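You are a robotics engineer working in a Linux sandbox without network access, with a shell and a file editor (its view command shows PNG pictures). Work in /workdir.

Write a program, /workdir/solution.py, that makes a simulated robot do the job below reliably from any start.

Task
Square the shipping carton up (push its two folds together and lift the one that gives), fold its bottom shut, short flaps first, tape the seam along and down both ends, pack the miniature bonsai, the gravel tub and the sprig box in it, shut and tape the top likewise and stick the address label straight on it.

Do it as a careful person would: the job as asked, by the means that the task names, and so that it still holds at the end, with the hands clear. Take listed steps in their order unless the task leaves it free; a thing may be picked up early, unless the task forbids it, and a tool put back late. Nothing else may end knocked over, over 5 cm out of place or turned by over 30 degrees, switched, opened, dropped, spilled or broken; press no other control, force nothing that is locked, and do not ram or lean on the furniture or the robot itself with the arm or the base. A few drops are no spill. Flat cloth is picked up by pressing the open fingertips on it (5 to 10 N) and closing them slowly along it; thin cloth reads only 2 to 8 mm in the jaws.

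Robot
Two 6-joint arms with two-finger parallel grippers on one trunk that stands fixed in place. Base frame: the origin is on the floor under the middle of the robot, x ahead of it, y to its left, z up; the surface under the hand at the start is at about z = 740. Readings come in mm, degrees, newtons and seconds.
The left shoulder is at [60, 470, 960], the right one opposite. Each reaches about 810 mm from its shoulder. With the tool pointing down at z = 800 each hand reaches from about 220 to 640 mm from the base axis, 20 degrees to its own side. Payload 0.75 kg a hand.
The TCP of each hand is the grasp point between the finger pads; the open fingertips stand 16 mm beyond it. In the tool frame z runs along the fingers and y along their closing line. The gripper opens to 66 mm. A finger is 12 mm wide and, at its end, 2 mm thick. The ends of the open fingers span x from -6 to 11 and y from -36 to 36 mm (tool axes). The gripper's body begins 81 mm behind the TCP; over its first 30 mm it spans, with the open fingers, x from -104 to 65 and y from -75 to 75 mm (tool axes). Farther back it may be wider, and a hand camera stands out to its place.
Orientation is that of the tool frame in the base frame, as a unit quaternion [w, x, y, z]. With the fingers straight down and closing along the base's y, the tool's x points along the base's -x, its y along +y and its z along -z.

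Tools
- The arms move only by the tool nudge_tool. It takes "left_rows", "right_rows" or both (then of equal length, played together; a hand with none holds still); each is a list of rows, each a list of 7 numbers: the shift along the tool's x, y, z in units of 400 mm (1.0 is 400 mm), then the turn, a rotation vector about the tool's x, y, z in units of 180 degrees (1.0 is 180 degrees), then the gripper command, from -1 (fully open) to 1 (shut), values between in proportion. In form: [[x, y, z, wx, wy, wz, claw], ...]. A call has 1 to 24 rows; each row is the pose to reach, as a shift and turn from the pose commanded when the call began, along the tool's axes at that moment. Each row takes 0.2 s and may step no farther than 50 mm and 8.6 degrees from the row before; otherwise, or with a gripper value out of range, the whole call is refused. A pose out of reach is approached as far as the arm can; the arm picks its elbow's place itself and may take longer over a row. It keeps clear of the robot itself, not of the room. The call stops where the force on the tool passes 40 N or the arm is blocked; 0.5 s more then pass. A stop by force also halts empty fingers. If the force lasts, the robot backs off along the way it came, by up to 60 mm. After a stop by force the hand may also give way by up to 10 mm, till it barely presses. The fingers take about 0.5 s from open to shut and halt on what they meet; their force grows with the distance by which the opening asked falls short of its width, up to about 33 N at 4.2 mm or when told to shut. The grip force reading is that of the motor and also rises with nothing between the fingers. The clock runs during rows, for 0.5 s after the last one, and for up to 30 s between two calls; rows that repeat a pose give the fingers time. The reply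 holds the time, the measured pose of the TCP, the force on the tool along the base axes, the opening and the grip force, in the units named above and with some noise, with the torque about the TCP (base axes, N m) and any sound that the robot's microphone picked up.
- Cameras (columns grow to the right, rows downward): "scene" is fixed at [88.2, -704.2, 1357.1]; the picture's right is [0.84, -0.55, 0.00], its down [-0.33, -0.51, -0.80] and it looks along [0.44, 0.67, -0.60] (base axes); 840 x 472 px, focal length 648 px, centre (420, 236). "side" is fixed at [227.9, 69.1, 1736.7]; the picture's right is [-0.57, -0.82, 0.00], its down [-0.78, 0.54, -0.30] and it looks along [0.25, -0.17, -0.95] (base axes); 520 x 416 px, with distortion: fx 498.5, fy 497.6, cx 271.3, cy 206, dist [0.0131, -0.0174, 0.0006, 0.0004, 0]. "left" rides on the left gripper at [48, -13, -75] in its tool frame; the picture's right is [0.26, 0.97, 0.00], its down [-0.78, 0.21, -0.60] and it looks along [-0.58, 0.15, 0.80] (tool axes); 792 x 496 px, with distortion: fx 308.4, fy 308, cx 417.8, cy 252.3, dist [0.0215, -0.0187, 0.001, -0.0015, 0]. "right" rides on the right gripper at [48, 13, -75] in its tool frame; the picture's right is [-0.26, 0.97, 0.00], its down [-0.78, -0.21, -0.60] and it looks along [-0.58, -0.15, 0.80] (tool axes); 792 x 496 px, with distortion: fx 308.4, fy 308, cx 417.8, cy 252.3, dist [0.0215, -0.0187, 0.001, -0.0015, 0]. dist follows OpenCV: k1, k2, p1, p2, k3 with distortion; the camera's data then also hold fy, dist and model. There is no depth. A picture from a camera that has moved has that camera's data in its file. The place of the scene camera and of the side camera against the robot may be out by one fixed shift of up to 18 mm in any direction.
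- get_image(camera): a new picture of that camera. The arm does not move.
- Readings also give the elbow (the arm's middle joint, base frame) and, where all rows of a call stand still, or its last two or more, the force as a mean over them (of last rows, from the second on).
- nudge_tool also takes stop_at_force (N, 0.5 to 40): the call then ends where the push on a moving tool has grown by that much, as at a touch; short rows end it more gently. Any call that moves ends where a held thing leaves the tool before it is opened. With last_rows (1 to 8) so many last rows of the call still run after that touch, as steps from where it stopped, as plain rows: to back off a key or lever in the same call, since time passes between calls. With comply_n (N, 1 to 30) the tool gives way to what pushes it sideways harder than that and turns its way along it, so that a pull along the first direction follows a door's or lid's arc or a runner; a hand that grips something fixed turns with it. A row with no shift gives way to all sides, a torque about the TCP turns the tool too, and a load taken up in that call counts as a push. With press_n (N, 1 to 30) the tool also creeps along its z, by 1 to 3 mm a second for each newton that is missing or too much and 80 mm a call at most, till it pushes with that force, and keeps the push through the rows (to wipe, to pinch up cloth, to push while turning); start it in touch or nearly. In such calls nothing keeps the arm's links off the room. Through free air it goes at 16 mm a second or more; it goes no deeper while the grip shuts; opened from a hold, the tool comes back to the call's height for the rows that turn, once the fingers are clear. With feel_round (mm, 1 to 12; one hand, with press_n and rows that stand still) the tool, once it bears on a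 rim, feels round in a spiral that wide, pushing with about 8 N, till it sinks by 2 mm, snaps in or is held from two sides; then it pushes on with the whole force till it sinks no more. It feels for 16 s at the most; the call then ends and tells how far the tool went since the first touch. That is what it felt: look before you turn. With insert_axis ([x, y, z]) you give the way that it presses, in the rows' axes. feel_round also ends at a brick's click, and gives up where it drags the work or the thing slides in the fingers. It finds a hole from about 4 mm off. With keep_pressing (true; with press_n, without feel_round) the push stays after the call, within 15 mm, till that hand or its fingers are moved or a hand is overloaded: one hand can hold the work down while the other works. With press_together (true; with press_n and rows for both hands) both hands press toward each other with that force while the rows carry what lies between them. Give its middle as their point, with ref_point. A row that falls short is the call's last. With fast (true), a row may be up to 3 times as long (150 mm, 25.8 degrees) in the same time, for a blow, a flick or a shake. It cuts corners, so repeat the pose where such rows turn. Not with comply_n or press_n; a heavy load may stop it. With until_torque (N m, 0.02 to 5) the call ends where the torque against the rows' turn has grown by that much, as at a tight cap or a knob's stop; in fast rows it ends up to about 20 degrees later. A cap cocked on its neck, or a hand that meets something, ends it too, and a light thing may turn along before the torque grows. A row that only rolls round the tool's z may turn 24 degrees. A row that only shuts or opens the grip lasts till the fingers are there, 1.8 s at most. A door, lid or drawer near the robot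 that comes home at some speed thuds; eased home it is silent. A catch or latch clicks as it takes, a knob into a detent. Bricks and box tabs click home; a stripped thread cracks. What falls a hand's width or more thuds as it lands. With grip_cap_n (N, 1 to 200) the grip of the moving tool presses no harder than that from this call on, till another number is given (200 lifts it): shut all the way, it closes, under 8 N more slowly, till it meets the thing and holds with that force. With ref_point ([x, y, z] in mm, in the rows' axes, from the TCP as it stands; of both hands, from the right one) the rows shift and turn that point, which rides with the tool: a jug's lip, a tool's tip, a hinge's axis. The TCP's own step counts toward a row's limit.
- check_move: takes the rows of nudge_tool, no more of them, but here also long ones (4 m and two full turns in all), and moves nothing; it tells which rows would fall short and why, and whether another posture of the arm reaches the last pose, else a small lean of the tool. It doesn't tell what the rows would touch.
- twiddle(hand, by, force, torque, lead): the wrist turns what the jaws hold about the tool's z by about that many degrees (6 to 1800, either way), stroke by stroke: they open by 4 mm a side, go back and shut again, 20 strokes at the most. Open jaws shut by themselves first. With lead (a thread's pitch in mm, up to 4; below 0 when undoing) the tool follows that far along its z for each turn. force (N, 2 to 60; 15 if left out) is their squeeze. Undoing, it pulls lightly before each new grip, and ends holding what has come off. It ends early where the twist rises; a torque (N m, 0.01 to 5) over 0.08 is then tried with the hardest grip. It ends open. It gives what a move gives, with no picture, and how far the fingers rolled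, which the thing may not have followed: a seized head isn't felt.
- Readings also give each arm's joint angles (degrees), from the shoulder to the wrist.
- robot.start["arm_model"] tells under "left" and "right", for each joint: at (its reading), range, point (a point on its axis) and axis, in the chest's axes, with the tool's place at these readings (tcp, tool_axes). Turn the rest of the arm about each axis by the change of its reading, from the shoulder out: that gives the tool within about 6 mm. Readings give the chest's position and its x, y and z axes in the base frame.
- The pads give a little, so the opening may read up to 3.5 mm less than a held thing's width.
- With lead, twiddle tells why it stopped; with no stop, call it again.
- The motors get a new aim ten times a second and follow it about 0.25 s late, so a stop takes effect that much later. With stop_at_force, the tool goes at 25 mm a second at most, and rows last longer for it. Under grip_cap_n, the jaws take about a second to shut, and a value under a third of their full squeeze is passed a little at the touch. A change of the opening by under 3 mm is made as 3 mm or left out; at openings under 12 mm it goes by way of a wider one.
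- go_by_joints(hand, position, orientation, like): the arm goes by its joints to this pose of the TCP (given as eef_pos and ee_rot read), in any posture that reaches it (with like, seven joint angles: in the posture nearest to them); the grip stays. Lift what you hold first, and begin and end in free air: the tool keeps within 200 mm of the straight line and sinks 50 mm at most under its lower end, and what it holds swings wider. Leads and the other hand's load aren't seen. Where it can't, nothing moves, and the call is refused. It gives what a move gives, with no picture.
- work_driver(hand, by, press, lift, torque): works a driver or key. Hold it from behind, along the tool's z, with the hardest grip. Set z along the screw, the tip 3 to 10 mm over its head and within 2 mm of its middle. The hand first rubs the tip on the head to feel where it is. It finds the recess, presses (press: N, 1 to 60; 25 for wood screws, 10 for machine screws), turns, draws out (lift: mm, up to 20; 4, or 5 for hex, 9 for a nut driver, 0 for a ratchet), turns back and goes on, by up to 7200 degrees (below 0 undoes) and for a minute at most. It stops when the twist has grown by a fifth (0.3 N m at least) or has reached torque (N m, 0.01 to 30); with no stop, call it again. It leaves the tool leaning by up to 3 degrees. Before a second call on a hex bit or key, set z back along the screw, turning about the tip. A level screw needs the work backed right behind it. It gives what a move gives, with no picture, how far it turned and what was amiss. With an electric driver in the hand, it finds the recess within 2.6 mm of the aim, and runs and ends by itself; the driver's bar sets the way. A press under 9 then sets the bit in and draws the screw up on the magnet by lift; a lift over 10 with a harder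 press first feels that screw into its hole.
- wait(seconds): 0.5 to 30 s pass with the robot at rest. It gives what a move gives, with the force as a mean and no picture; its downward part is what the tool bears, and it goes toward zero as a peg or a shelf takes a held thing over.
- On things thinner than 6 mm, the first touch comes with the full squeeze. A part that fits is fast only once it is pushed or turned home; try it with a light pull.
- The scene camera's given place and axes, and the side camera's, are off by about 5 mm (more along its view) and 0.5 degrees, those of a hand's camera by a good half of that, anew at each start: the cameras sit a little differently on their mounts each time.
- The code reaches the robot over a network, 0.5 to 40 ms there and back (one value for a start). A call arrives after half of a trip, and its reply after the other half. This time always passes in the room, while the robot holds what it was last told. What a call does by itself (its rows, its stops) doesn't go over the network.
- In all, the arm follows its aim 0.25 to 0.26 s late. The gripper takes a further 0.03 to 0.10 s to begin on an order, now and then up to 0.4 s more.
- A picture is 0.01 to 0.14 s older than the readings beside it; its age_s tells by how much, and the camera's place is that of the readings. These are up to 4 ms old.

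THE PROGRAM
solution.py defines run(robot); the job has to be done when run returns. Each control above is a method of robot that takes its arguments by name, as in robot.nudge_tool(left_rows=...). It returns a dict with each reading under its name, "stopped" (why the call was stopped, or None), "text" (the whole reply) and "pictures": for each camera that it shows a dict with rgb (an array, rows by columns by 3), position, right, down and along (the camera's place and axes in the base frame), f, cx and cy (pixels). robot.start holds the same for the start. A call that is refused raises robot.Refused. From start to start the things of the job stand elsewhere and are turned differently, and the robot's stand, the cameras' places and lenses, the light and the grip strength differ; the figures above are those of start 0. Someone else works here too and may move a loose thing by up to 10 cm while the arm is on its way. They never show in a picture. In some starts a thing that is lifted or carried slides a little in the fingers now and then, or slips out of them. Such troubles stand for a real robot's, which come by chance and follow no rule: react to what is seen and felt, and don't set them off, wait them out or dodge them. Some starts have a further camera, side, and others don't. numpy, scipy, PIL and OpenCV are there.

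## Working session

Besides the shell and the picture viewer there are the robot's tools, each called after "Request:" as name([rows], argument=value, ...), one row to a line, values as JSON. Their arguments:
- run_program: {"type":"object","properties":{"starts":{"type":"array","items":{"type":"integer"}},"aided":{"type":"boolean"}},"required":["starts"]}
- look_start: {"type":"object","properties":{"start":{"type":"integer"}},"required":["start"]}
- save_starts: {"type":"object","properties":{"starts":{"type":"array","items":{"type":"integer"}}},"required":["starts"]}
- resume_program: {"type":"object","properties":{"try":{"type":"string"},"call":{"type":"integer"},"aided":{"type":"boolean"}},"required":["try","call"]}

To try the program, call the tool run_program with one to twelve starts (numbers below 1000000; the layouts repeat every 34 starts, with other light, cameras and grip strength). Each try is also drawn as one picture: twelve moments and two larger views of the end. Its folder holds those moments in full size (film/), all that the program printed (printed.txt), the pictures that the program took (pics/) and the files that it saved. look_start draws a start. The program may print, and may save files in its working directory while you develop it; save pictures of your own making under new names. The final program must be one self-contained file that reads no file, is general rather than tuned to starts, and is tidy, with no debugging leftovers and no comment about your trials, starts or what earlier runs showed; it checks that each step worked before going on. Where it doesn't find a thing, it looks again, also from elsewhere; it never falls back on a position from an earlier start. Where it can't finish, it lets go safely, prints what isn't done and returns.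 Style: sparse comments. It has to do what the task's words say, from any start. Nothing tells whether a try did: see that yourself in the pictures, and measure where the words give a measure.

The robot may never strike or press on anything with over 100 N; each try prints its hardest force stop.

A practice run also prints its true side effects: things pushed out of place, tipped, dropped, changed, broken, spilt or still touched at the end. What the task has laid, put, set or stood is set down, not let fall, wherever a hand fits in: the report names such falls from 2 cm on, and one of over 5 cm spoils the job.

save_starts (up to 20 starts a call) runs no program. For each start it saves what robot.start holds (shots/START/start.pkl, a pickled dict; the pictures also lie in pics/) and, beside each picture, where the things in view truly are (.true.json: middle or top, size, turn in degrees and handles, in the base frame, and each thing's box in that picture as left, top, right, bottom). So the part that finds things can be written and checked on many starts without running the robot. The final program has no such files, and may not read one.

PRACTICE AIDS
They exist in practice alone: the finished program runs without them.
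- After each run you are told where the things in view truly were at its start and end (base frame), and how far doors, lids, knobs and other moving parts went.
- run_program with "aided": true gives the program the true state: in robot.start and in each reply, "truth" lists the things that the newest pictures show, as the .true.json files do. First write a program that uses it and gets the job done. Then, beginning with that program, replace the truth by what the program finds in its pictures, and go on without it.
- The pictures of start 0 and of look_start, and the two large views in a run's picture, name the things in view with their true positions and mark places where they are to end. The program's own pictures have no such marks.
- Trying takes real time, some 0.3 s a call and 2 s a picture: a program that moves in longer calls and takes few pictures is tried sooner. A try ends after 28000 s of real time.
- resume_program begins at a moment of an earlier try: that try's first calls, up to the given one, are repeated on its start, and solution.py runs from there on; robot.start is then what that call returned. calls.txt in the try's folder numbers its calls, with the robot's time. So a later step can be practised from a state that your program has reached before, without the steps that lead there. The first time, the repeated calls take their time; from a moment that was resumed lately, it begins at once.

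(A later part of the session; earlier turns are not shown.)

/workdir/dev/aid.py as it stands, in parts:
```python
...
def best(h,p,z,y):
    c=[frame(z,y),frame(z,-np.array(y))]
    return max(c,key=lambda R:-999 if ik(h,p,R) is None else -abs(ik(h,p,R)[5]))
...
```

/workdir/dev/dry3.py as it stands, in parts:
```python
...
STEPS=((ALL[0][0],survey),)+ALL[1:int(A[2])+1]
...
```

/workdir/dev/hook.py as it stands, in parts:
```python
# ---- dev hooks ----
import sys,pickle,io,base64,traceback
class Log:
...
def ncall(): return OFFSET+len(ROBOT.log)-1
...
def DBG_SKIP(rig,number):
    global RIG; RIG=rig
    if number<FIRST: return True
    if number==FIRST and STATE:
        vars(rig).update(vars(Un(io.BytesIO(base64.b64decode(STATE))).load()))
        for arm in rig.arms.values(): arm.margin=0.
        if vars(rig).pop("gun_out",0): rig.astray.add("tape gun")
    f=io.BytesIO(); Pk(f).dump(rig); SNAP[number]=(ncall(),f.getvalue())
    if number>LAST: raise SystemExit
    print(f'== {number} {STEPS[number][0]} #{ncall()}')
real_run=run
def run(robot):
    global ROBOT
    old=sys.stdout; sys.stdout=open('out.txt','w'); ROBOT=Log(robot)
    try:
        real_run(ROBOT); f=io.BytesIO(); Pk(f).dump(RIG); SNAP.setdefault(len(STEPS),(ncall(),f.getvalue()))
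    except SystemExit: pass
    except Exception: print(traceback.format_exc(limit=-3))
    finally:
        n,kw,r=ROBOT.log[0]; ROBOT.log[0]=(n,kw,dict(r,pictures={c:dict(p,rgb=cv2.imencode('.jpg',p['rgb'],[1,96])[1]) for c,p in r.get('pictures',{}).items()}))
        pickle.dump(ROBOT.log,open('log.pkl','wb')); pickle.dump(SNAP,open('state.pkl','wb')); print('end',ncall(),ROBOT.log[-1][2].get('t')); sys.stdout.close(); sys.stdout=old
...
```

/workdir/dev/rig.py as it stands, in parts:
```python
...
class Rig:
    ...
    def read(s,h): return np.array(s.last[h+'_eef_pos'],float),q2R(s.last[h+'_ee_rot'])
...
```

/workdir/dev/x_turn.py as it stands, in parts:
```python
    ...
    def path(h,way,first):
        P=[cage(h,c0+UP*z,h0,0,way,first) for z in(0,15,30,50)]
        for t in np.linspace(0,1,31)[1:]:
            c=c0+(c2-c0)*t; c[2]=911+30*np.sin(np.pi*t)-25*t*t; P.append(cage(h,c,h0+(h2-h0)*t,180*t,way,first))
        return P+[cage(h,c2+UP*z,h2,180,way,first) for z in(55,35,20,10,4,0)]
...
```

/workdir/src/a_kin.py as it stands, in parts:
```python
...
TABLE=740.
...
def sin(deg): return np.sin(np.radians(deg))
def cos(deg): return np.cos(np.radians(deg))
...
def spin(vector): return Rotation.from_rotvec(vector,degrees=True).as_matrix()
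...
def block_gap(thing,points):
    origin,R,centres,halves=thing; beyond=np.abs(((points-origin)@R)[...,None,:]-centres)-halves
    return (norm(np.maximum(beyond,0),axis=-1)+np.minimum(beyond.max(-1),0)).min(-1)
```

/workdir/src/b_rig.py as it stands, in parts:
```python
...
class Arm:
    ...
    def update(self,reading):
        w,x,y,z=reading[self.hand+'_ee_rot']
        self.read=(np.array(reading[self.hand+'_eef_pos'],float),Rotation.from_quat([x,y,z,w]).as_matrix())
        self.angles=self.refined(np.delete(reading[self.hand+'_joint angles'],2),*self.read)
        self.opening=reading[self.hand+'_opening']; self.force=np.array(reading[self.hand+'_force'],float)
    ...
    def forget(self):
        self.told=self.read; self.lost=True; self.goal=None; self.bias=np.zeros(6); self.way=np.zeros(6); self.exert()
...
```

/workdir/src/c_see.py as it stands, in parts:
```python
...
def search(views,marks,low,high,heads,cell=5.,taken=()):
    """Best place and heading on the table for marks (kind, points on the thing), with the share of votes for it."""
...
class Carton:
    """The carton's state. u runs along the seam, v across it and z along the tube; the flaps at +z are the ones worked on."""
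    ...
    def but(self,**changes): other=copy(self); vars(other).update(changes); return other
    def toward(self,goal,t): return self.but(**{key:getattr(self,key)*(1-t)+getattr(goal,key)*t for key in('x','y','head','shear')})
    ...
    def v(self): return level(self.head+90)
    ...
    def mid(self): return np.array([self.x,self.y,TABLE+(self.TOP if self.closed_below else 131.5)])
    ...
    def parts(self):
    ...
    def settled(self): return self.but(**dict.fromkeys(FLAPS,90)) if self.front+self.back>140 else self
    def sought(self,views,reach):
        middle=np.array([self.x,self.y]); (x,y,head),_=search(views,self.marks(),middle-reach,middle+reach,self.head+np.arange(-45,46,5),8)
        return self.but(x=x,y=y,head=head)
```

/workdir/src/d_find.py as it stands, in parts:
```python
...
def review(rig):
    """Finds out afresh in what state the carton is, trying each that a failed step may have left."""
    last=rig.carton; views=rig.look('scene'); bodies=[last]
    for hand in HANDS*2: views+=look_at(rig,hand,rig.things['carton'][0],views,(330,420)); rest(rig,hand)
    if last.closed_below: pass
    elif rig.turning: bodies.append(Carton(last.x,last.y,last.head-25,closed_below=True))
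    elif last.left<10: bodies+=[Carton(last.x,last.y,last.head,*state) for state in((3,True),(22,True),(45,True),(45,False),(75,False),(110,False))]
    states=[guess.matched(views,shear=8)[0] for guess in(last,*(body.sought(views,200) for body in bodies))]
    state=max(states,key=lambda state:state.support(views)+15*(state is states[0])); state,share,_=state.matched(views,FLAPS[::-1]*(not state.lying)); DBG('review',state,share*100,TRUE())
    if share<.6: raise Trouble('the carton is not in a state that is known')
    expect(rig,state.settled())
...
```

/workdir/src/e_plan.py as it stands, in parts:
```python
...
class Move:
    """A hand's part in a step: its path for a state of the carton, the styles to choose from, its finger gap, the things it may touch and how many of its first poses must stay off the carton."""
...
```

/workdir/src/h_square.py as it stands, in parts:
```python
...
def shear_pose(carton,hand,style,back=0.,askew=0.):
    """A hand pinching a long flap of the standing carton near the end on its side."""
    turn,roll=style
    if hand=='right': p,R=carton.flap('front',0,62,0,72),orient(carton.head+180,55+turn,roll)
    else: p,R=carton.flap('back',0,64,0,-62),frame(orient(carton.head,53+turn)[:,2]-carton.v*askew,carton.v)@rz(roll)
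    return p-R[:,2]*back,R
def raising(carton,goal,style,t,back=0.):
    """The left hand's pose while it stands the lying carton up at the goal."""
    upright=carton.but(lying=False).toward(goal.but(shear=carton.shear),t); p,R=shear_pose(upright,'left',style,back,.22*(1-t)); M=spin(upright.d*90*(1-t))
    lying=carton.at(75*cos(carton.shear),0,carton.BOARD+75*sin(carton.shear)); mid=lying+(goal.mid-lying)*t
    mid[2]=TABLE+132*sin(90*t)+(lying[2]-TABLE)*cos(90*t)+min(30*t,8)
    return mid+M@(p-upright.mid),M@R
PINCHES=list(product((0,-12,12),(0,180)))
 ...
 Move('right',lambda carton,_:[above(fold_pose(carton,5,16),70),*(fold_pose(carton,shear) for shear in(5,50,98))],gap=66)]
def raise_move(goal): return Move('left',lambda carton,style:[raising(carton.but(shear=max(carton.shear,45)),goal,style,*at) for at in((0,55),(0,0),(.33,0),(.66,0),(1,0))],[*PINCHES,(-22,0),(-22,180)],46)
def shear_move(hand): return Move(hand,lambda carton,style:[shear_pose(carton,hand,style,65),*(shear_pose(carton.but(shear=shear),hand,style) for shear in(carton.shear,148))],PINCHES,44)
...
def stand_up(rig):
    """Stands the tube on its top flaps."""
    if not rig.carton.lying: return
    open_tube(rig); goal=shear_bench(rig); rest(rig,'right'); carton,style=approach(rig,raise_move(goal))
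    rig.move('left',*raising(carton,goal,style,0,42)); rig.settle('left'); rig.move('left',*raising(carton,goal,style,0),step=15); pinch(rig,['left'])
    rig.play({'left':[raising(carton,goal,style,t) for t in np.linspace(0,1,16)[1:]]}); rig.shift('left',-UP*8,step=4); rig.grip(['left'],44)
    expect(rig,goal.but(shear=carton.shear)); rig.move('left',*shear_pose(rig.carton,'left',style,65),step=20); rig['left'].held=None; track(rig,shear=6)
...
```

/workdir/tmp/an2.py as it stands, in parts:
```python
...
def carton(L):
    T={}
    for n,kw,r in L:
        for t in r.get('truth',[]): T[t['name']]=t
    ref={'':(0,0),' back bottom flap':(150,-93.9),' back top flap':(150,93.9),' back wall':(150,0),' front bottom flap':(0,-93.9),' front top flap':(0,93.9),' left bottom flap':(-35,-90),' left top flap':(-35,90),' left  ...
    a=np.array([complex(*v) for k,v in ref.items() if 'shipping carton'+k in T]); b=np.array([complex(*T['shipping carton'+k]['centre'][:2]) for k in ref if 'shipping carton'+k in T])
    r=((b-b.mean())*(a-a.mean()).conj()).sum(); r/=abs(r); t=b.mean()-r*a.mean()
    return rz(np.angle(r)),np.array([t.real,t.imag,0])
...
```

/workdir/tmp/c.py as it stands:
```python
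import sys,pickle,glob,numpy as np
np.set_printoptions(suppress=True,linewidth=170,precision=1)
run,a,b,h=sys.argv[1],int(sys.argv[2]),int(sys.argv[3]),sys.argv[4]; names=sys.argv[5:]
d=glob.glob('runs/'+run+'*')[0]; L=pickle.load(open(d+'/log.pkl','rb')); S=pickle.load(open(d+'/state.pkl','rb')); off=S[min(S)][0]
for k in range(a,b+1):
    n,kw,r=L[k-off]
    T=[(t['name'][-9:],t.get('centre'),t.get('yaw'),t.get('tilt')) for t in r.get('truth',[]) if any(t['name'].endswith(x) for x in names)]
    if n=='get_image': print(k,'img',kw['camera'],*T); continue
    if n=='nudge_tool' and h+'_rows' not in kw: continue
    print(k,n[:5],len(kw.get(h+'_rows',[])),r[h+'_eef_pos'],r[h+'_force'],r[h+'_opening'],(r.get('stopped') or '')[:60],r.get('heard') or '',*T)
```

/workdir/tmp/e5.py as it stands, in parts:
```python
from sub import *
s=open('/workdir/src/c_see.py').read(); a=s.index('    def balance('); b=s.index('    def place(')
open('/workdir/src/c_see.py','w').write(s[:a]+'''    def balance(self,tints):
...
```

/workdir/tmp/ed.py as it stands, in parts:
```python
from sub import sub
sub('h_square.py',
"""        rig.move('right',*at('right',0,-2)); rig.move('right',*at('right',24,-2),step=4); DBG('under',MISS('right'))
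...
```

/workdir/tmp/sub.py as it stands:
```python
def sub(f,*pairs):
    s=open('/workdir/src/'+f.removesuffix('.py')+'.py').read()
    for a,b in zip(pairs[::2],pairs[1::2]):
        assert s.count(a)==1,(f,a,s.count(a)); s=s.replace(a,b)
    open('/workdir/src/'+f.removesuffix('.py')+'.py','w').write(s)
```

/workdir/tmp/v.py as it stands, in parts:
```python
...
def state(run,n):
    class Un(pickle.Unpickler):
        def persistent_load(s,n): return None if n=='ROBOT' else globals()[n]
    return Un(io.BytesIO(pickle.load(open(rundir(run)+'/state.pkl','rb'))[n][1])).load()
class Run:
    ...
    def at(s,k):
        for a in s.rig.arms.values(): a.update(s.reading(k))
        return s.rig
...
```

```bash
cd /workdir && python3 tmp/c.py 132_start232 207 209 left feeder label; python3 tmp/c.py 132_start232 219 221 left feeder label; cat src/f_clear.py | sed -n '/^def parking/,$p'; cat dev/dry3.py
```

```text
207 img scene ('ess label', [589.0, 32.0, 815.0], -102.0, 0)
208 img left ('ess label', [589.0, 32.0, 815.0], -102.0, 0)
209 img right ('ess label', [589.0, 32.0, 815.0], -102.0, 0)
219 img scene ('ess label', [589.0, 32.0, 815.0], -102.0, 0)
220 img left ('ess label', [589.0, 32.0, 815.0], -102.0, 0) ('el feeder', [614.0, 27.0, 777.0], -102.0, 0)
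221 img right ('ess label', [589.0, 32.0, 815.0], -102.0, 0) ('el feeder', [614.0, 27.0, 777.0], -102.0, 0)
def parking_line(rig): return min(310,rig.ground[:,1].max()-30)
def best_grasp(rig,hand,name,place,beside=None):
    """How well an item can be taken now, or later with the open carton standing that far beside the parking line."""
    return grasp_move(hand,name,place,bool(beside)).best(rig,Carton(375,parking_line(rig)-beside,-90,closed_below=True).but(front=-20,back=-20) if beside else rig.carton)[0]
def carrying(place,goal,style,lift):
    n=int(max(norm((goal-place)[:2])/35,abs(goal[2]-place[2])/7))+2
    return [above(grasp_pose(place+(goal-place)*t,style),lift) for t in np.linspace(0,1,n)]
def take(rig,hand,name,plan):
    """Takes hold of an item. plan gives the style, and whatever goes with it, for the item's place; that is returned."""
    rig.astray.add(KIND[name]); place,planned=close_in(rig,hand,name,plan,lambda place,planned:[grasp_pose(place,planned[0],back) for back in(95,0)],66); style=planned[0]
    DBG('take',name,place,TRUE(KIND[name]),style); rig.move(hand,*grasp_pose(place,style,60)); rig.move(hand,*grasp_pose(place,style),step=15); DBG('miss',MISS(hand))
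    if norm(rig[hand].miss)>11: raise Trouble(f'the fingers met something on their way to the {name}')
    rig.settle(hand,tolerance=1.5); rig.grip([hand],0,6,10); DBG('opening',rig[hand].opening)
    if not -12<rig[hand].opening-2*THINGS[name].bounds[0][1][1]<6: rig.grip([hand],66); raise Trouble(f'the {name} was missed')
    del rig.things[name]; rig[hand].hold(name,(0,0,25,45)); rig[hand].exert(UP); rig[hand].taken_at=rig[hand].aim
    return planned
def set_down(rig,hand,pose):
    rig.move(hand,*above(pose,4),step=15); rig[hand].exert()
    if rig[hand].miss[2]<7: rig.move(hand,*above(pose,-2))
    if rig[hand].miss[2]>22: raise Trouble(f'the {rig[hand].held} does not go down')
    rig.grip([hand],66); rig.astray.discard(KIND[rig[hand].held]); rig[hand].hold(None)
def put_back(rig,hand):
    name,pose=rig[hand].held,rig[hand].taken_at
    rig.travel(hand,above(pose,110),None,[pose]); set_down(rig,hand,pose); note(rig,name,rig.places[name]); rig.withdraw(**{hand:-pose[1][:,2]*95})
def standing_up(rig,hand,name,place):
    """A leaning grasp of an item on its side, the rating of that plan, and the pose, leaning the other way, that stands it up."""
    def rate(*at): return rig.rate(hand,[grasp_pose(*at,back) for back in(95,0)],66,(name,'table'),7)
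    best=(None,-np.inf,None)
    for turn,lean,after in((180,-50,40),(0,40,-50)):
        style,upright=(turn,lean,26,ROLLED[name]*cos(turn)),(turn,after,CARRYING[KIND[name]],0); at_most=rate(place,style)
        for way,heading in product((0,25,-25),(0,30,-30,60,-60,90,-90,135,-135,180)):
            if at_most<=best[1]: break
            goal=place+np.r_[level(place[2])[:2]*way,heading]; best=max(best,(style,min(at_most,rate(goal,upright)),grasp_pose(goal,upright)),key=lambda option:option[1])
    return best
def stand_item(rig,name):
    """Stands an item up that has fallen over, after taking it to a free place if it is hemmed in."""
    def ease(hand): return standing_up(rig,hand,name,rig.places[name])[1]
    for _ in range(3):
        if max(map(ease,HANDS))<0: park(rig,*next_to_park(rig,[name]))
    hand=max(HANDS,key=ease); arm=rig[hand]
    _,_,arm.taken_at=take(rig,hand,name,partial(standing_up,rig,hand,name))
    arm.held=KIND[name]; rig.places[arm.held]=np.r_[arm.taken_at[0][:2],0]; rig.shift(hand,UP*50,step=20); put_back(rig,hand)
def supposing(rig,name,place=(0,0,0)):
    """The scene as it would be with an item in another place, or gone."""
    other=copy(rig); other.things,other.places=dict(rig.things),dict(rig.places); note(other,name,place)
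    return other
def readiness(rig,name): return min(0,best_grasp(rig,'left',name,rig.places[name],290)-3)
def parking(rig,hand,name,place):
    """The style of grasp, a good place out of the way and the height for carrying an item there. The right hand only passes items on."""
    others=[thing for other,thing in rig.things.items() if other!=name]; length,width,_=THINGS[name].bounds[0][1]; skip=(name,'table')
    def room(points): return np.min([block_gap(thing,points) for thing in others],0)
    line=parking_line(rig) if hand=='left' else 70; points=rig.ground[(room(rig.ground+UP*9)>width+12)&(rig.ground[:,1]>=line-120)]
    cost=norm(points-spot(place),axis=1)+6*np.maximum(80-room(points+UP*9),0)+5*np.maximum(line-points[:,1],0)*(hand=='left')+400*(points[:,1]<line-70)
    least=min(5,best_grasp(rig,hand,name,place)); move=grasp_move(hand,name,place); points=points[np.argsort(cost)]; footprint=patch(-length,length,-width,width,9,12)
    styles=[style for style in move.styles if move.rate(rig,rig.carton,style)>=least]; near=(0,30,-30,60,-60)
    spared={other:readiness(supposing(rig,name),other) for other in items_out(rig) if other!=name and rig.places[other][1]>line-120}
    usual=product((245,290),[7],points[:120],near,[styles[:3]]); unusual=product([290],[4],points[::3],(*near,90,-90),[styles[:10]])
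    for beside,enough,point,turn,styles in(*usual,*unusual):
        swing=bearing(point-shoulder(hand))-bearing(spot(place)-shoulder(hand)); goal=np.array([*point[:2],place[2]+swing+turn])
        if room(footprint@rz(goal[2]).T+point).min()<8: continue
        if(standing_up(rig,'left',name,goal)[1] if name in ROLLED else best_grasp(rig,'left',name,goal,beside*(hand=='left')))<enough: continue
        if any(readiness(supposing(rig,name,goal),other)<at_best for other,at_best in spared.items()): continue
        lift=20 if room(np.linspace(spot(place,20),point+UP*20,20))[2:].min()>=np.hypot(length,width) else 105
        for style in styles:
            if rig.rate(hand,carrying(place,goal,style,lift)[::3]+[grasp_pose(goal,style,back) for back in(0,95)],66,skip)>=least-2: return style,goal,lift
    raise Trouble(f'there is no place for the {name}')
def next_to_park(rig,names):
    """The hand and the item to move now: one of those named, or a neighbour that hems it in."""
    def ease(job): return min(1,best_grasp(rig,*job,rig.places[job[1]]))
    jobs=list(product(HANDS,names)); most=max(map(ease,jobs))
    if most<-2:
        gain={name:max(best_grasp(supposing(rig,name),*job,rig.places[job[1]]) for job in jobs)-most for name in items_out(rig)}
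        jobs+=[(hand,name) for name in sorted(gain,key=gain.get,reverse=True) for hand in HANDS if gain[name]>2]
    for hand,name in sorted(jobs,key=ease,reverse=True):
        with suppress(Trouble):
            if ease((hand,name))>-12 and parking(rig,hand,name,rig.places[name]): return hand,name
    raise Trouble(f'there is no way to move the {names[0]} aside')
def park(rig,hand,name):
    style,goal,lift=take(rig,hand,name,partial(parking,rig,hand,name))
    path=carrying(rig.places[name],goal,style,lift); rig.move(hand,*path[0],step=20); rig.play({hand:path}); set_down(rig,hand,grasp_pose(goal,style))
    note(rig,name,goal); rig.move(hand,*grasp_pose(goal,style,95),step=25); DBG('parked',name,goal,lift)
def make_room(rig):
    """Moves the items to the left, the largest first, away from where the carton is worked on."""
    parked=[]
    for _ in range(8):
        items=sorted(items_out(rig),key=lambda name:(KIND[name]!='sprig box',-rig.places[name][1]))
        names=[name for name in items if name not in parked and rig.carton.lying and rig.places[name][1]<parking_line(rig)-15 or readiness(rig,name)<0]
        if not names: return
        hand,name=next_to_park(rig,names); park(rig,hand,name); parked+=[name]*(hand=='left')
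    raise Trouble('the items are still in the way')
def shoved(carton,side,length,turn,t=1.):
    """The flat carton part way through a push along one of its axes."""
    head=carton.head+turn*t; x,y,_=carton.at(75,0,0)+level(carton.head+side+turn*t/2)*length*t-level(head)*75
    return carton.but(x=x,y=y,head=head)
def shoving(carton,side,length,turn,style):
    """Open fingertips push an edge, as far off its middle as the turn calls for, or press on top and drag."""
    on_top,*angles=style
    def pose(t,back=0.):
        now=shoved(carton,side,length,turn,t); head=now.head+side; depth=(136 if side%180 else 188)+back
        if on_top: return by_tip(now.at(75,0,12+back),orient(now.head+105,*angles))
        R=orient(head,*angles); height=2.8+max(6*R[2,0],-11*R[2,0])
        return by_tip(now.at(75,0,height)-level(head)*depth-level(head+90)*GYRATION**2*np.radians(turn)/length,R)
    return [above(pose(0,14),55),pose(0,14),*(pose(t) for t in np.linspace(0,1,int(length/12)+3)),pose(1,14),above(pose(1,14),55)]
def shove_plans(carton,goal):
    """Sequences of one or two pushes (side, length, turn) that bring the flat carton to its goal, best first."""
    way=goal.at(75,0,0)-carton.at(75,0,0); wanted=goal.head-carton.head; plans=[]
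    for side,corner,share in product((0,90,180,270),(90,-90),(1,.5,0)):
        sides,turns=(side,side+corner),(wanted*share,wanted*(1-share)); state=carton; plan=[]
        lengths=np.linalg.solve(np.array([level(carton.head+sides[k]+(turns[0]+wanted*k)/2)[:2] for k in(0,1)]).T,way[:2])
        for push,length,turn in zip(sides,lengths,turns):
            plan=plan+[(push,max(length,8,GYRATION**2*np.radians(abs(turn))/(135 if push%180 else 85)),turn)]; state=shoved(state,*plan[-1])
            if apart(state,goal)<min(16,apart(carton,goal)-6): plans.append((apart(state,goal)+8*len(plan),plan))
    return [plan for _,plan in sorted(plans)]
def shover(rig,carton,push,may_drag):
    """The move for a push, if a hand can make it and the carton meets nothing on its way."""
    if min(footing(rig,shoved(carton,*push,t)) for t in(.3,.6,1))<min(0,footing(rig,carton)): return None
    ways=product((False,True) if may_drag and abs(push[2])<4 else(False,),HANDS[::-1])
    moves=(Move(hand,lambda carton,style:shoving(carton,*push,style)[::2],list(product((on_top,),(80,65,95,50,110),(0,180))),66) for on_top,hand in ways)
    return next((move for move in moves if move.best(rig,carton)[0]>=2),None)
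def first_push(rig,may_drag,goal):
    """The first push of a feasible way to the goal, and its move."""
    for push,*later in shove_plans(rig.carton,goal):
        move=shover(rig,rig.carton,push,may_drag)
        if move and(not later or shover(rig,shoved(rig.carton,*push),later[0],may_drag)): return push,move
def shove(rig,push,move,lower):
    """Makes a push, with the fingertips that much lower than usual. Tells whether the carton moved."""
    hand=move.hand; carton,style=approach(rig,move); path=[above(pose,-lower) for pose in shoving(carton,*push,style)]; DBG('shove',hand,push,style,shoved(carton,*push))
    rig.move(hand,*path[1],step=25); rig.settle(hand,tolerance=2); rig[hand].exert(-UP*7*style[0])
    rig.play({hand:rig[hand].line(*path[2],step=5)+path[3:-2]}); rig.settle(hand,tolerance=2,tries=2); rig[hand].exert()
    rig.play({hand:path[-2:]}); expect(rig,shoved(carton,*push))
    return apart(carton,track(rig,(hand,)))>4
# Monte Carlo dry run from real surveys: python3 dev/dry3.py seed_from seed_to laststep [-v]
import sys
A=[a for a in sys.argv[1:] if a[0]!='-']; V='-v' in sys.argv; M='-m' in sys.argv; sys.argv=['x']+['-v']*V
exec(open('/workdir/dev/dry2.py').read())
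class Un(pickle.Unpickler):
    def persistent_load(s,n): return globals().get(n)
if not os.path.exists('tmp/surveys.pkl'):
    S={}
    for d in sorted(glob.glob('runs/09[3-9]*')+glob.glob('runs/1*')):
        try: r=vars(Un(io.BytesIO(pickle.load(open(d+'/state.pkl','rb'))[1][1])).load())
        except Exception: continue
        S[int(d.split('start')[1])%34]=(r['places'],vars(r['carton']),r['edge'],r['ground'])
    pickle.dump(S,open('tmp/surveys.pkl','wb')); print(sorted(S))
S=pickle.load(open('tmp/surveys.pkl','rb')); ALL=STEPS
def locate(rig,views,name,near=None): note(rig,name,near); return True
def survey(rig):
    places,c,rig.edge,rig.ground=S[START]; rng=np.random.default_rng(SEED)
    for hand in HANDS: rest(rig,hand) if rig.things.update(x=block(UP,0,((0,0,0),(1,1,1)))) is None else 0
    del rig.things['x']
    for n,p in places.items(): note(rig,n,p)
    expect(rig,Carton(0,0,0).but(**c))
    if SEED>=34 and not M: bump(rig,ITEMS[rng.integers(3)],rng)
    DBG(rig.places,rig.carton)
def bump(rig,n,rng):
        for _ in range(50):
            p=rig.places[n]+np.r_[level(rng.uniform(0,360))[:2]*rng.uniform(50,100),rng.uniform(-20,20)]; l,w,_=THINGS[n].bounds[0][1]
            pts=patch(-l,l,-w,w,5,12)@rz(p[2]).T+spot(p)
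            if min(block_gap(t,pts).min() for k,t in rig.things.items() if k!=n)>10 and p[0]>rig.edge[1]+35 and p[1]<rig.ground[:,1].max()+10: note(rig,n,p); DBG('bumped',n,p); break
skip=DBG_SKIP
def DBG_SKIP(rig,n):
    skip(rig,n)
    if M and n==10+SEED//34%3: bump(rig,ITEMS[n-10],np.random.default_rng(SEED))
STEPS=((ALL[0][0],survey),)+ALL[1:int(A[2])+1]
for SEED in range(int(A[0]),int(A[1])):
    START=SEED%34
    if START not in S: continue
    m=Mock(shot(START)); t=time.time(); f=io.StringIO()
    try:
        with contextlib.redirect_stdout(sys.stdout if V else f): run(m)
        print(SEED,'ok',m.n,'cpu %.0f'%(time.time()-t),flush=True)
    except SystemExit: print(SEED,'FAIL',f.getvalue().strip()[-300:],'cpu %.0f'%(time.time()-t),flush=True)
```

```bash
cd /workdir && sed -n 1,30p tmp/v.py | cut -c1-250; grep -n "def block_gap" -A4 src/a_kin.py; grep -n "def block" -A4 src/a_kin.py | head; cat dev/dry2.py | cut -c1-260
```

```text
import sys; sys.path.insert(0,'/workdir/dev'); from off import *
import io
def state(run,n):
    class Un(pickle.Unpickler):
        def persistent_load(s,n): return None if n=='ROBOT' else globals()[n]
    return Un(io.BytesIO(pickle.load(open(rundir(run)+'/state.pkl','rb'))[n][1])).load()
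class Run:
    "R=Run(name); R.view(call) -> View (R.rig's arms stand as at that call); R.T(call) -> truth; R.pics = {call: cam}"
    def __init__(s,run):
        s.name=run; s.S=pickle.load(open(rundir(run)+'/state.pkl','rb')); s.rig=state(run,max(s.S)); s.off=s.S[min(s.S)][0]; s.L=pickle.load(open(rundir(run)+'/log.pkl','rb'))
        s.pics={i+s.off:kw['camera'] for i,(n,kw,r) in enumerate(s.L) if n=='get_image'}; s.out=open(rundir(run)+'/out.txt').read().split('\n')
    def reading(s,k): return next(r for n,kw,r in s.L[k-s.off::-1] if 'left_eef_pos' in r)
    def at(s,k):
        for a in s.rig.arms.values(): a.update(s.reading(k))
        return s.rig
    def view(s,k):
        c=s.pics[k]; p=s.L[k-s.off][2]['pictures'][c]; return View(s.at(k),c,dict(p,rgb=cv2.imdecode(p['rgb'],1)))
    def T(s,k): return names(s.L[k-s.off][2])
    def snap(s,k): return state(s.name,max(n for n,(c,_) in s.S.items() if c<=k))
def pic(v,gain=1): return np.clip(v.rgb*gain,0,255).astype(np.uint8)[...,::-1].copy()
if __name__=='__main__':
    # v.py run cols width calls...   |   v.py run a b
    R=Run(sys.argv[1])
    if len(sys.argv)==4: print(*[f'{k}{c[0]}' for k,c in R.pics.items() if int(sys.argv[2])<=k<=int(sys.argv[3])])
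    else: mont([pic(R.view(int(k))) for k in sys.argv[4:]],int(sys.argv[2]),int(sys.argv[3]))
112:def block_gap(thing,points):
113-    origin,R,centres,halves=thing; beyond=np.abs(((points-origin)@R)[...,None,:]-centres)-halves
114-    return (norm(np.maximum(beyond,0),axis=-1)+np.minimum(beyond.max(-1),0)).min(-1)
108:def block(origin,head,*spans):
109-    """An obstacle made of boxes, each given by its least and greatest corner."""
110-    low,high=np.array(spans,float).transpose(1,0,2)
111-    return np.array(origin,float),rz(head),(low+high)/2,(high-low)/2
112:def block_gap(thing,points):
113-    origin,R,centres,halves=thing; beyond=np.abs(((points-origin)@R)[...,None,:]-centres)-halves
114-    return (norm(np.maximum(beyond,0),axis=-1)+np.minimum(beyond.max(-1),0)).min(-1)
# kinematic dry run with perfect vision: python3 dev/dry2.py starts... [-v]
import sys,os,time,io,contextlib,traceback
args=[a for a in sys.argv[1:] if a[0]!='-']; VERB='-v' in sys.argv
exec(open('/workdir/dev/off.py').read())
class Mock:
    class Refused(Exception): pass
    def __init__(s,st): s.start=st; s.st=dict(st,stopped=None,text=''); s.n=s.pics=0; s.t=0; s.q={h:np.delete(st[h+'_joint angles'],2) for h in HANDS}; s.cmd={h:fk(h,s.q[h]) for h in HANDS}; [s.put(h,s.q[h]) for h in HANDS]
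    def put(s,h,q):
        s.q[h]=q; p,R=fk(h,q+slack(h,q)[0]); x,y,z,w=Rotation.from_matrix(R).as_quat(); s.st.update({h+'_eef_pos':p,h+'_ee_rot':[w,x,y,z],h+'_joint angles':np.insert(q+slack(h,q)[0],2,0)})
    def out(s): s.n+=1; return dict(s.st,pictures={})
    cap=200
    def nudge_tool(s,**kw):
        s.cap=kw.get('grip_cap_n',s.cap)
        for h in HANDS:
            rows=kw.get(h+'_rows')
            if not rows: continue
            assert len(rows)<=24
            p0,R0=s.cmd[h]; q=s.q[h]
            for r in rows:
                p,R=p0+R0@np.array(r[:3])*400,R0@spin(np.array(r[3:6])*180); q=ik(h,p,R,q)
                if q is None or (q<Q_LOW-3).any() or (q>Q_HIGH+3).any(): raise Trouble(f'MOCK unreachable {h} {p} {q}')
            s.cmd[h]=(p,R); s.put(h,q-np.degrees(jacobian(h,q).T@RIG[h].wrench/STIFFNESS)-slack(h,q)[1]*RIG[h].way); s.st[h+'_opening']=max(33*(1-r[6]),50 if s.cap==10 else 20 if h=='right' and RIG.carton and RIG.carton.front>80 else 2); n=len(rows)
        s.t+=.2*n+.5; return s.out()
    def get_image(s,camera): s.pics+=1; return dict(pictures={camera:None})
    def go_by_joints(s,hand,position,orientation,like):
        q=np.delete(like,2); s.cmd[hand]=fk(hand,q); s.put(hand,q); return s.out()
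    def wait(s,seconds): s.t+=seconds; return s.out()
class View:
    def __init__(s,rig,name,picture):
        s.name=name; s.p=np.array([88,-704,1357.]) if name=='scene' else rig[name].pose[0]+rig[name].pose[1]@rig[name].lens[0]
def fit(views,shape,guess,spread,*a,**k): shape(np.array(guess,float)); return np.array(guess,float),1.,np.zeros(len(guess))
exec(open('/workdir/dev/lay.py').read())
View.votes=lambda s,kind,points:(np.ones(points.shape[:2]),)*2
def search(views,marks,low,high,heads,cell=5): return LAY['carton'].copy(),1.
def calibrate(rig,views,carton): return carton,1.
def front_edge(views): return np.array([0,EDGE.get(START%34,(260,410))[0]])
def safe_ground(views):
    P=patch(260,550,-100,EDGE.get(START%34,(250,410))[1]-45,TABLE); return P[P[:,0]>front_edge(0)[1]+45]
EDGE={1:(205,465),2:(260,460),3:(250,415),4:(310,460),5:(262,405),7:(255,520),8:(310,410),31:(310,410)}
def locate(rig,views,name,near=None): note(rig,name,LAY[name] if near is None else near); return True
def DBG_LOOK(*a,**k): pass
h=open('/workdir/dev/hook.py').read(); exec(h[h.index('def fmt'):h.index('def DBG(')])
def TRUE(*a): return ''
def MISS(*a): return ''
def DBG(*a):
    if VERB: print('  ',*map(fmt,a))
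def DBG_SKIP(rig,n):
    if VERB: print('==',n,STEPS[n][0],rig.robot.n)
    global RIG,STEP; RIG=rig; STEP=n
def DBG_TRACE(): print(*[l.strip().split(', ')[-1][3:]+':'+l.split('line ')[1].split(',')[0] for l in traceback.format_exc().split('\n') if l.strip().startswith('File')][1:],end=' '); print(sys.exc_info()[1]); raise SystemExit
if os.path.exists('dev/dry_more.py'): exec(open('dev/dry_more.py').read())
for START in [s for a in args for s in(range(*map(int,a.split(':'))) if ':' in a else[int(a)])]:
    st=shot(START); LAY=layout(START); m=Mock(st); t=time.time(); print(START,end=': ')
    try: run(m); print('ok',m.n,'calls',m.pics,'pics %.0f s, cpu %.0f'%(m.t,time.time()-t))
    except SystemExit: pass
```

```bash
cd /workdir && cat > tmp/s2.py <<'E'
import sys; sys.argv=['x']; exec(open('/workdir/tmp/v.py').read().split("if __name__")[0])
import glob,re,os
rows=[]
def body(carton,goal,t,lag=0):
    upright=carton.but(lying=False).toward(goal.but(shear=carton.shear),t); M=spin(upright.d*90*(1-t))
    lying=carton.at(75*cos(carton.shear),0,carton.BOARD+75*sin(carton.shear)); mid=lying+(goal.mid-lying)*t
    mid[2]=TABLE+132*sin(90*t)+(lying[2]-TABLE)*cos(90*t)+min(30*t,8)
    g=np.array(list(product(np.linspace(0,1,12),np.linspace(0,1,5)))); P=np.vstack([b[0]+g[:,:1]*(b[1]-b[0])+g[:,1:]*(b[3]-b[0]) for b in(x.mean(0) for _,x in upright.parts())])
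    return mid+(P-upright.mid)@M.T
for d in sorted(glob.glob('/workdir/runs/1[0-9][0-9]_*')):
    if not os.path.exists(d+'/state.pkl'): continue
    t=open(d+'/out.txt').read(); m=re.search(r'== 3 stand.*?\n\d+ station <(.*?) s(.*?)(\d+) pinch ([\d.]+)\n(\d+) track \d+ (<.*?>) (\S+) \S+ \|T (.*?)\n',t,re.S)
    if not m: continue
    try: rig=state(os.path.basename(d),3)
    except Exception as e: continue
    goal=Carton(*map(float,m[1].split(',')),48); c=rig.carton
    gaps={n:min(block_gap(th,body(c,goal,t)).min() for t in np.linspace(0,1,15)) for n,th in rig.things.items() if n!='carton'}; n=min(gaps,key=gaps.get)
    rows.append((gaps[n],'%s %s %.0f  c %.0f,%.0f,%.0f label %s | %s'%(d[14:],n,gaps[n],c.x,c.y,c.head,np.round(rig.places['label']),m[8][:22])))
rows.sort()
for _,s in rows[:16]: print(s)
print(len(rows))
E
python3 tmp/s2.py
```

```text
106_start32 label -19  c 502,-102,-85 label [573.  86. -73.] | 382,4.5 y-86 t90 fb1 f
132_start232 label -15  c 490,-148,-96 label [ 590.   34. -100.] | 391,38 y-147 t1 kb-13 
103_start62 label -15  c 479,-148,-94 label [ 593.   35. -101.] | 372,3.5 y-87 t90 kb1 f
107_start66 label -15  c 500,-109,-86 label [574.  87. -74.] | 382,0.5 y-87 t90 kb1 f
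122_start100 label -13  c 496,-113,-87 label [574.  87. -74.] | 385,2 y-85 t90 ft1 lt1
107_start39 label -12  c 482,-106,-95 label [585.  68. -73.] | 371,5.5 y-85 t90 fb1 f
127_start218 label -9  c 519,-117,-90 label [601.  84. -73.] | 383,13 y-86 t90 kb1 fb
122_start107 label -8  c 488,-116,-96 label [588.  71. -73.] | 372,6 y-84 t90 fb1 ft1
132_start228 label -7  c 475,-61,-101 label [ 588.  115. -114.] | 370,15.5 y-82 t90 kb1 
119_start73 label -7  c 485,-117,-95 label [584.  70. -73.] | 374,9 y-85 t90 ft1 lt1
123_start116 label -5  c 517,-123,-91 label [601.  84. -73.] | 379,8.5 y-85 t90 ft1 l
127_start223 label -5  c 479,-47,-101 label [599. 125. -84.] | 386,20 y-76 t90 ft1 lb
123_start134 label -4  c 499,-132,-86 label [575.  87. -74.] | 381,-1.5 y-87 t90 kb1 
123_start118 label -4  c 483,-188,-93 label [ 566.   60. -102.] | 388,8 y-84 t90 ft1 lt1
125_start189 label -3  c 478,-51,-101 label [599. 126. -84.] | 360,19.5 y-86 t90 fb1 
127_start220 label 0  c 477,-189,-91 label [ 566.   59. -102.] | 396,2.5 y-85 t90 fb1 f
102
```

```bash
cd /workdir && cat > tmp/s2.py <<'E'
import sys; sys.argv=['x']; exec(open('/workdir/tmp/v.py').read().split("if __name__")[0])
import glob,re,os
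rows=[]
def frame_at(carton,goal,t,k,m):
    upright=carton.but(lying=False).toward(goal.but(shear=carton.shear),t); M=spin(upright.d*90*(1-t))
    lying=carton.at(75*cos(carton.shear),0,carton.BOARD+75*sin(carton.shear)); mid=lying+(goal.mid-lying)*[1-(1-t)**m,t**k,0]
    mid[2]=TABLE+132*sin(90*t)+(lying[2]-TABLE)*cos(90*t)+min(30*t,8)
    return upright,mid,M
g=np.array(list(product(np.linspace(0,1,12),np.linspace(0,1,5))))
def body(carton,goal,t,k,m):
    upright,mid,M=frame_at(carton,goal,t,k,m)
    P=np.vstack([b[0]+g[:,:1]*(b[1]-b[0])+g[:,1:]*(b[3]-b[0]) for b in(x.mean(0) for _,x in upright.parts())])
    return mid+(P-upright.mid)@M.T
def rais(carton,goal,style,t,back,k,m):
    upright,mid,M=frame_at(carton,goal,t,k,m); p,R=shear_pose(upright,'left',style,back,.22*(1-t)); return mid+M@(p-upright.mid),M@R
VAR=[(1,1),(2,1),(3,1),(1,2),(2,2),(3,2),(2,1.5)]; G=[];H=[];N=[];ST=[]
for d in sorted(glob.glob('/workdir/runs/1[0-9][0-9]_*')):
    if not os.path.exists(d+'/state.pkl'): continue
    t=open(d+'/out.txt').read(); m=re.search(r'== 3 stand.*?\n\d+ station <(.*?) s(.*?)(\d+) pinch ([\d.]+)\n(\d+) track \d+ (<.*?>) (\S+) \S+ \|T (.*?)\n',t,re.S)
    if not m: continue
    try: rig=state(os.path.basename(d),3)
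    except Exception as e: continue
    goal=Carton(*map(float,m[1].split(',')),48); c=rig.carton; N.append(d[14:])
    G.append([min(block_gap(th,P).min() for P in[body(c,goal,t,*v) for t in np.linspace(0.07,.93,13)] for n,th in rig.things.items() if n!='carton') for v in VAR])
    B=[Move('left',lambda carton,style:[rais(carton.but(shear=max(carton.shear,45)),goal,style,*at,*v) for at in((0,55),(0,0),(.2,0),(.4,0),(.6,0),(.8,0),(1,0))],[*PINCHES,(-22,0),(-22,180)],46).best(rig,c) for v in VAR]
    H.append([b[0] for b in B]); ST.append([b[1][0] for b in B])
G,H,ST=map(np.array,(G,H,ST)); np.set_printoptions(precision=0,suppress=True,linewidth=150)
print(VAR); print(np.sort(G,0)[[0,1,2,4,8,16,30]]); print(np.sort(H,0)[[0,1,2,4,8,16,30]]); print((ST==-22).sum(0))
for i in np.argsort(G[:,4])[:6]: print(N[i],G[i],H[i])
for i in np.argsort(H[:,4])[:6]: print(N[i],G[i],H[i])
E
python3 tmp/s2.py
```

```text
Traceback (most recent call last):
  File "/workdir/tmp/s2.py", line 25, in <module>
    B=[Move('left',lambda carton,style:[rais(carton.but(shear=max(carton.shear,45)),goal,style,*at,*v) for at in((0,55),(0,0),(.2,0),(.4,0),(.6,0),(.8,0),(1,0))],[*PINCHES,(-22,0),(-22,180)],46).best(rig,c) for v in VAR]
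       ~~~~~~~~~~~~~~~~~~~~~~~~~~~~~~~~~~~~~~~~~~~~~~~~~~~~~~~~~~~~~~~~~~~~~~~~~~~~~~~~~~~~~~~~~~~~~~~~~~~~~~~~~~~~~~~~~~~~~~~~~~~~~~~~~~~~~~~~~~~~~~~~~~~~~~~~~~~~~~~~~~~~~~~~~~~~~~~~~~~~~~~~~~~~~~~~^^^^^^^
  File "src/e_plan.py", line 15, in best
    best=max(best,(min(self.rate(rig,carton,style),enough),style),key=lambda option:option[0])
                       ~~~~~~~~~^^^^^^^^^^^^^^^^^^
  File "src/e_plan.py", line 8, in rate
    path=self.path(carton,style); balls=hand_balls(self.hand,self.gap); room=rig.rate(self.hand,path,self.gap,('carton','table',*self.skip))
                                                                             ~~~~~~~~^^^^^^^^^^^^^^^^^^^^^^^^^^^^^^^^^^^^^^^^^^^^^^^^^^^^^^^
  File "src/b_rig.py", line 141, in rate
    room,Q=postures(hand,path,self[hand].margin)
                              ^^^^^^^^^^^^^^^^^
AttributeError: 'Arm' object has no attribute 'margin'
```

```bash
cd /workdir && sed -i 's/N.append(d\[14:\])/N.append(d[14:]); [setattr(a,"margin",0.) for a in rig.arms.values()]/' tmp/s2.py && python3 tmp/s2.py
```

```text
[(1, 1), (2, 1), (3, 1), (1, 2), (2, 2), (3, 2), (2, 1.5)]
[[-18.  -1.   4. -12.   3.   5.  -2.]
 [-15.   1.   5. -12.   3.   5.   4.]
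 [-15.   6.   8.  -9.   9.  14.   6.]
 [-14.   7.  11.  -7.  14.  15.  10.]
 [ -7.  10.  14.  -1.  15.  17.  12.]
 [  1.  17.  20.  10.  22.  24.  19.]
 [ 12.  28.  29.  18.  33.  34.  31.]]
[[-1.  1. -8.  0.  1. -6.  1.]
 [-0.  1. -7.  0.  1. -3.  1.]
 [ 0.  1. -7.  1.  1. -2.  1.]
 [ 1.  1. -2.  1.  1. -0.  1.]
 [ 3.  3.  0.  3.  4.  3.  4.]
 [ 6.  6.  3.  6.  6.  5.  6.]
 [ 9.  9.  8.  9.  9.  9.  9.]]
[17 11 12 11  8  6  8]
106_start32 [-18.  -1.   5. -12.   3.   5.  -2.] [10. 10. 10. 10. 10. 10. 10.]
107_start39 [-12.   1.   4.  -9.   3.   5.   4.] [10. 10. 10. 10. 10. 10. 10.]
107_start66 [-15.   7.  13.  -7.   9.  14.   6.] [10. 10. 10. 10. 10. 10. 10.]
132_start232 [-15.   6.  18. -12.  13.  21.   7.] [10. 10.  2. 10. 10.  9. 10.]
103_start30 [ 2. 11. 11.  5. 14. 15. 12.] [6. 8. 8. 6. 8. 8. 8.]
119_start73 [-7.  6. 13. -6. 14. 17. 11.] [10. 10. 10. 10. 10. 10. 10.]
127_start210 [40. 41. 41. 42. 43. 43. 42.] [ 4.  1.  0.  4.  1. -1.  1.]
113_start64 [20. 30. 31. 24. 33. 34. 32.] [1. 1. 1. 1. 1. 1. 1.]
122_start124 [13. 11. 11. 19. 17. 17. 14.] [ 0.  1. -7.  1.  1. -3.  1.]
122_start128 [21. 38. 50. 34. 43. 54. 42.] [-1.  1. -8.  0.  1. -6.  1.]
123_start142 [27. 28. 28. 31. 31. 31. 30.] [1. 1. 1. 1. 1. 1. 1.]
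111_start50 [ 5. 35. 46. 16. 46. 53. 43.] [ 0.  2. -7.  1.  2. -2.  2.]
```

```bash
cd /workdir/tmp && python3 - <<'E'
from sub import sub
sub('h_square.py','''"""The left hand's pose while it stands the lying carton up at the goal."""''','''"""The left hand's pose while it stands the lying carton up at the goal. It draws the carton in first, so that the far end sweeps over nothing."""''',
 "mid=lying+(goal.mid-lying)*t\n","mid=lying+(goal.mid-lying)*[t*(2-t),t*t,0]\n",
 "for at in((0,55),(0,0),(.33,0),(.66,0),(1,0))]","for at in((0,55),(0,0),(.25,0),(.5,0),(.75,0),(1,0))]",
 "for t in np.linspace(0,1,16)[1:]]})","for t in np.linspace(0,1,21)[1:]]})")
sub('c_see.py',"def sought(self,views,reach):","def sought(self,views,reach,turn=45):","self.head+np.arange(-45,46,5),8)","self.head+np.arange(-turn,turn+1,5),8)")
sub('d_find.py',"body.sought(views,200)","body.sought(views,200,85)")
E
cd /workdir && python3 - <<'E'
s=open('dev/hook.py').read()
s=s.replace("import sys,pickle,io,base64,traceback","import sys,pickle,io,base64,traceback,resource,time,faulthandler")
s=s.replace("sys.stdout=open('out.txt','w');","sys.stdout=open('out.txt','w',buffering=1); faulthandler.enable(sys.stdout);")
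s=s.replace("print(f'== {number} {STEPS[number][0]} #{ncall()}')","print(f'== {number} {STEPS[number][0]} #{ncall()} rss {resource.getrusage(0).ru_maxrss>>10} cpu {time.process_time():.0f}')")
s=s.replace("""        if vars(rig).pop("gun_out",0)""","""        if FORCE:
            for arm in rig.arms.values(): arm.update(ROBOT.r.start); arm.forget()
            exec(FORCE,globals(),{'rig':rig})
        if vars(rig).pop("gun_out",0)""")
open('dev/hook.py','w').write(s)
s=open('bd').read()
s=s.replace("st=base64.b64encode(raw).decode();","st=base64.b64encode(raw).decode(); off=int(a[3]) if a[3:] else off;").replace("LAST={last}\\n'","LAST={last}; FORCE={a[4] if a[4:] else None!r}\\n'")
open('bd','w').write(s)
E
./bd 4 132_start232 3 229 "expect(rig,Carton(385,15,-85,49)); recover(rig)"; python3 dev/dry3.py 0 6 4
```

```text
resume 132_start232 call 229
0 ok 99 cpu 14
1 ok 108 cpu 18
2 ok 101 cpu 13
3 ok 100 cpu 15
4 ok 102 cpu 19
5 ok 110 cpu 14
```

Request:
resume_program(try="132_start232", call=229, aided=true)

```text
start 232: the program ran to its end; ended at 430 s after 75 calls; force stops 0; side effects: none; picture: runs/133_start232/film.png
truly, at the start (base frame, mm): shipping carton middle [397.0, -230.0, 742.0], turned -93.0 degrees; miniature bonsai middle [422.0, -22.0, 783.0], turned 123.0 degrees; shipping carton inside top [347.0, -227.0, 818.0], turned -93.0 degrees; gravel tub middle [349.0, 168.0, 771.0], turned 180.0 degrees; sprig box middle [312.0, 10.0, 757.0], turned -19.0 degrees; address label middle [589.0, 32.0, 815.0], turned -102.0 degrees; shipping carton back top flap middle [483.0, -384.0, 751.0], turned to 0.0 degrees (shut 90.0, open 0.0); shipping carton back wall middle [389.0, -380.0, 751.0], turned to 178.0 degrees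 (shut 90.0, open 0.0); shipping carton front top flap middle [491.0, -235.0, 742.0], turned to 0.0 degrees (shut 90.0, open 0.0); shipping carton left top flap middle [488.0, -199.0, 748.0], turned to 0.0 degrees (shut 90.0, open 0.0); shipping carton left wall middle [399.0, -195.0, 748.0], turned to 2.0 degrees (shut 90.0, open 0.0); shipping carton back bottom flap middle [296.0, -375.0, 751.0], turned to 0.0 degrees (shut 90.0, open 0.0); shipping carton right bottom flap middle [298.0, -410.0, 744.0], turned to -0.0 degrees (shut 90.0, open 0.0); shipping carton front bottom flap middle [303.0, -225.0, 742.0], turned to 0.0 degrees (shut 90.0, open 0.0); shipping carton left bottom flap middle [309.0, -190.0, 748.0], turned to 0.0 degrees (shut 90.0, open 0.0); label feeder middle [614.0, 27.0, 777.0], turned -102.0 degrees
truly, at the end (base frame, mm): shipping carton middle [307.0, 2.0, 871.0], turned -85.0 degrees; miniature bonsai middle [554.0, 286.0, 783.0], turned 163.0 degrees; shipping carton inside top [384.0, 9.0, 921.0], turned -85.0 degrees; gravel tub middle [439.0, 291.0, 771.0], turned -159.0 degrees; sprig box middle [308.0, 289.0, 757.0], turned 7.0 degrees; address label middle [589.0, 32.0, 815.0], turned -102.0 degrees; shipping carton left bottom flap middle [375.0, 121.0, 961.0], turned to -0.9 degrees (shut 90.0, open 0.0); shipping carton right bottom flap middle [393.0, -102.0, 961.0], turned to 1.2 degrees (shut 90.0, open 0.0); shipping carton front bottom flap middle [307.0, 2.0, 965.0], turned to -0.1 degrees (shut 90.0, open 0.0); shipping carton back bottom flap middle [465.0, 16.0, 965.0], turned to -7.4 degrees (shut 90.0, open 0.0); shipping carton left wall middle [375.0, 120.0, 871.0], turned to 89.8 degrees (shut 90.0, open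 0.0); shipping carton right wall middle [394.0, -103.0, 871.0], turned to 89.8 degrees (shut 90.0, open 0.0); shipping carton back wall middle [461.0, 15.0, 871.0], turned to 90.2 degrees (shut 90.0, open 0.0); shipping carton left top flap middle [375.0, 121.0, 782.0], turned to -1.2 degrees (shut 90.0, open 0.0); shipping carton right top flap middle [393.0, -103.0, 782.0], turned to 0.0 degrees (shut 90.0, open 0.0); shipping carton back top flap middle [460.0, 15.0, 778.0], turned to 0.5 degrees (shut 90.0, open 0.0)
truly, parts that move: shipping carton back top flap turns from 90 (shut) to 0 (open) degrees: 0 at the start, 0 to 1.1 on the way, 0.5 at the end; shipping carton back wall turns from 90 (shut) to 0 (open) degrees: 178 at the start, 45 to 178 on the way, 90.2 at the end; shipping carton front top flap turns from 90 (shut) to 0 (open) degrees: 0 at the start, 0 to 4.3 on the way, 0.9 at the end; shipping carton left top flap turns from 90 (shut) to 0 (open) degrees: 0 at the start, -1.3 to 2.2 on the way, -1.2 at the end; shipping carton left wall turns from 90 (shut) to 0 (open) degrees: 2 at the start, 2 to 135 on the way, 89.8 at the end; shipping carton back bottom flap turns from 90 (shut) to 0 (open) degrees: 0 at the start, -34.6 to 0.5 on the way, -7.4 at the end; shipping carton right bottom flap turns from 90 (shut) to 0 (open) degrees: -0 at the start, -0.1 to 7.1 on the way, 1.2 at the end; shipping carton front bottom flap turns from 90 (shut) to 0 (open) degrees: 0 at the start, -1.6 to 1 on the way, -0.1 at the end
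```

```bash
cd /workdir && ./bd
```

```text
(no output)
```

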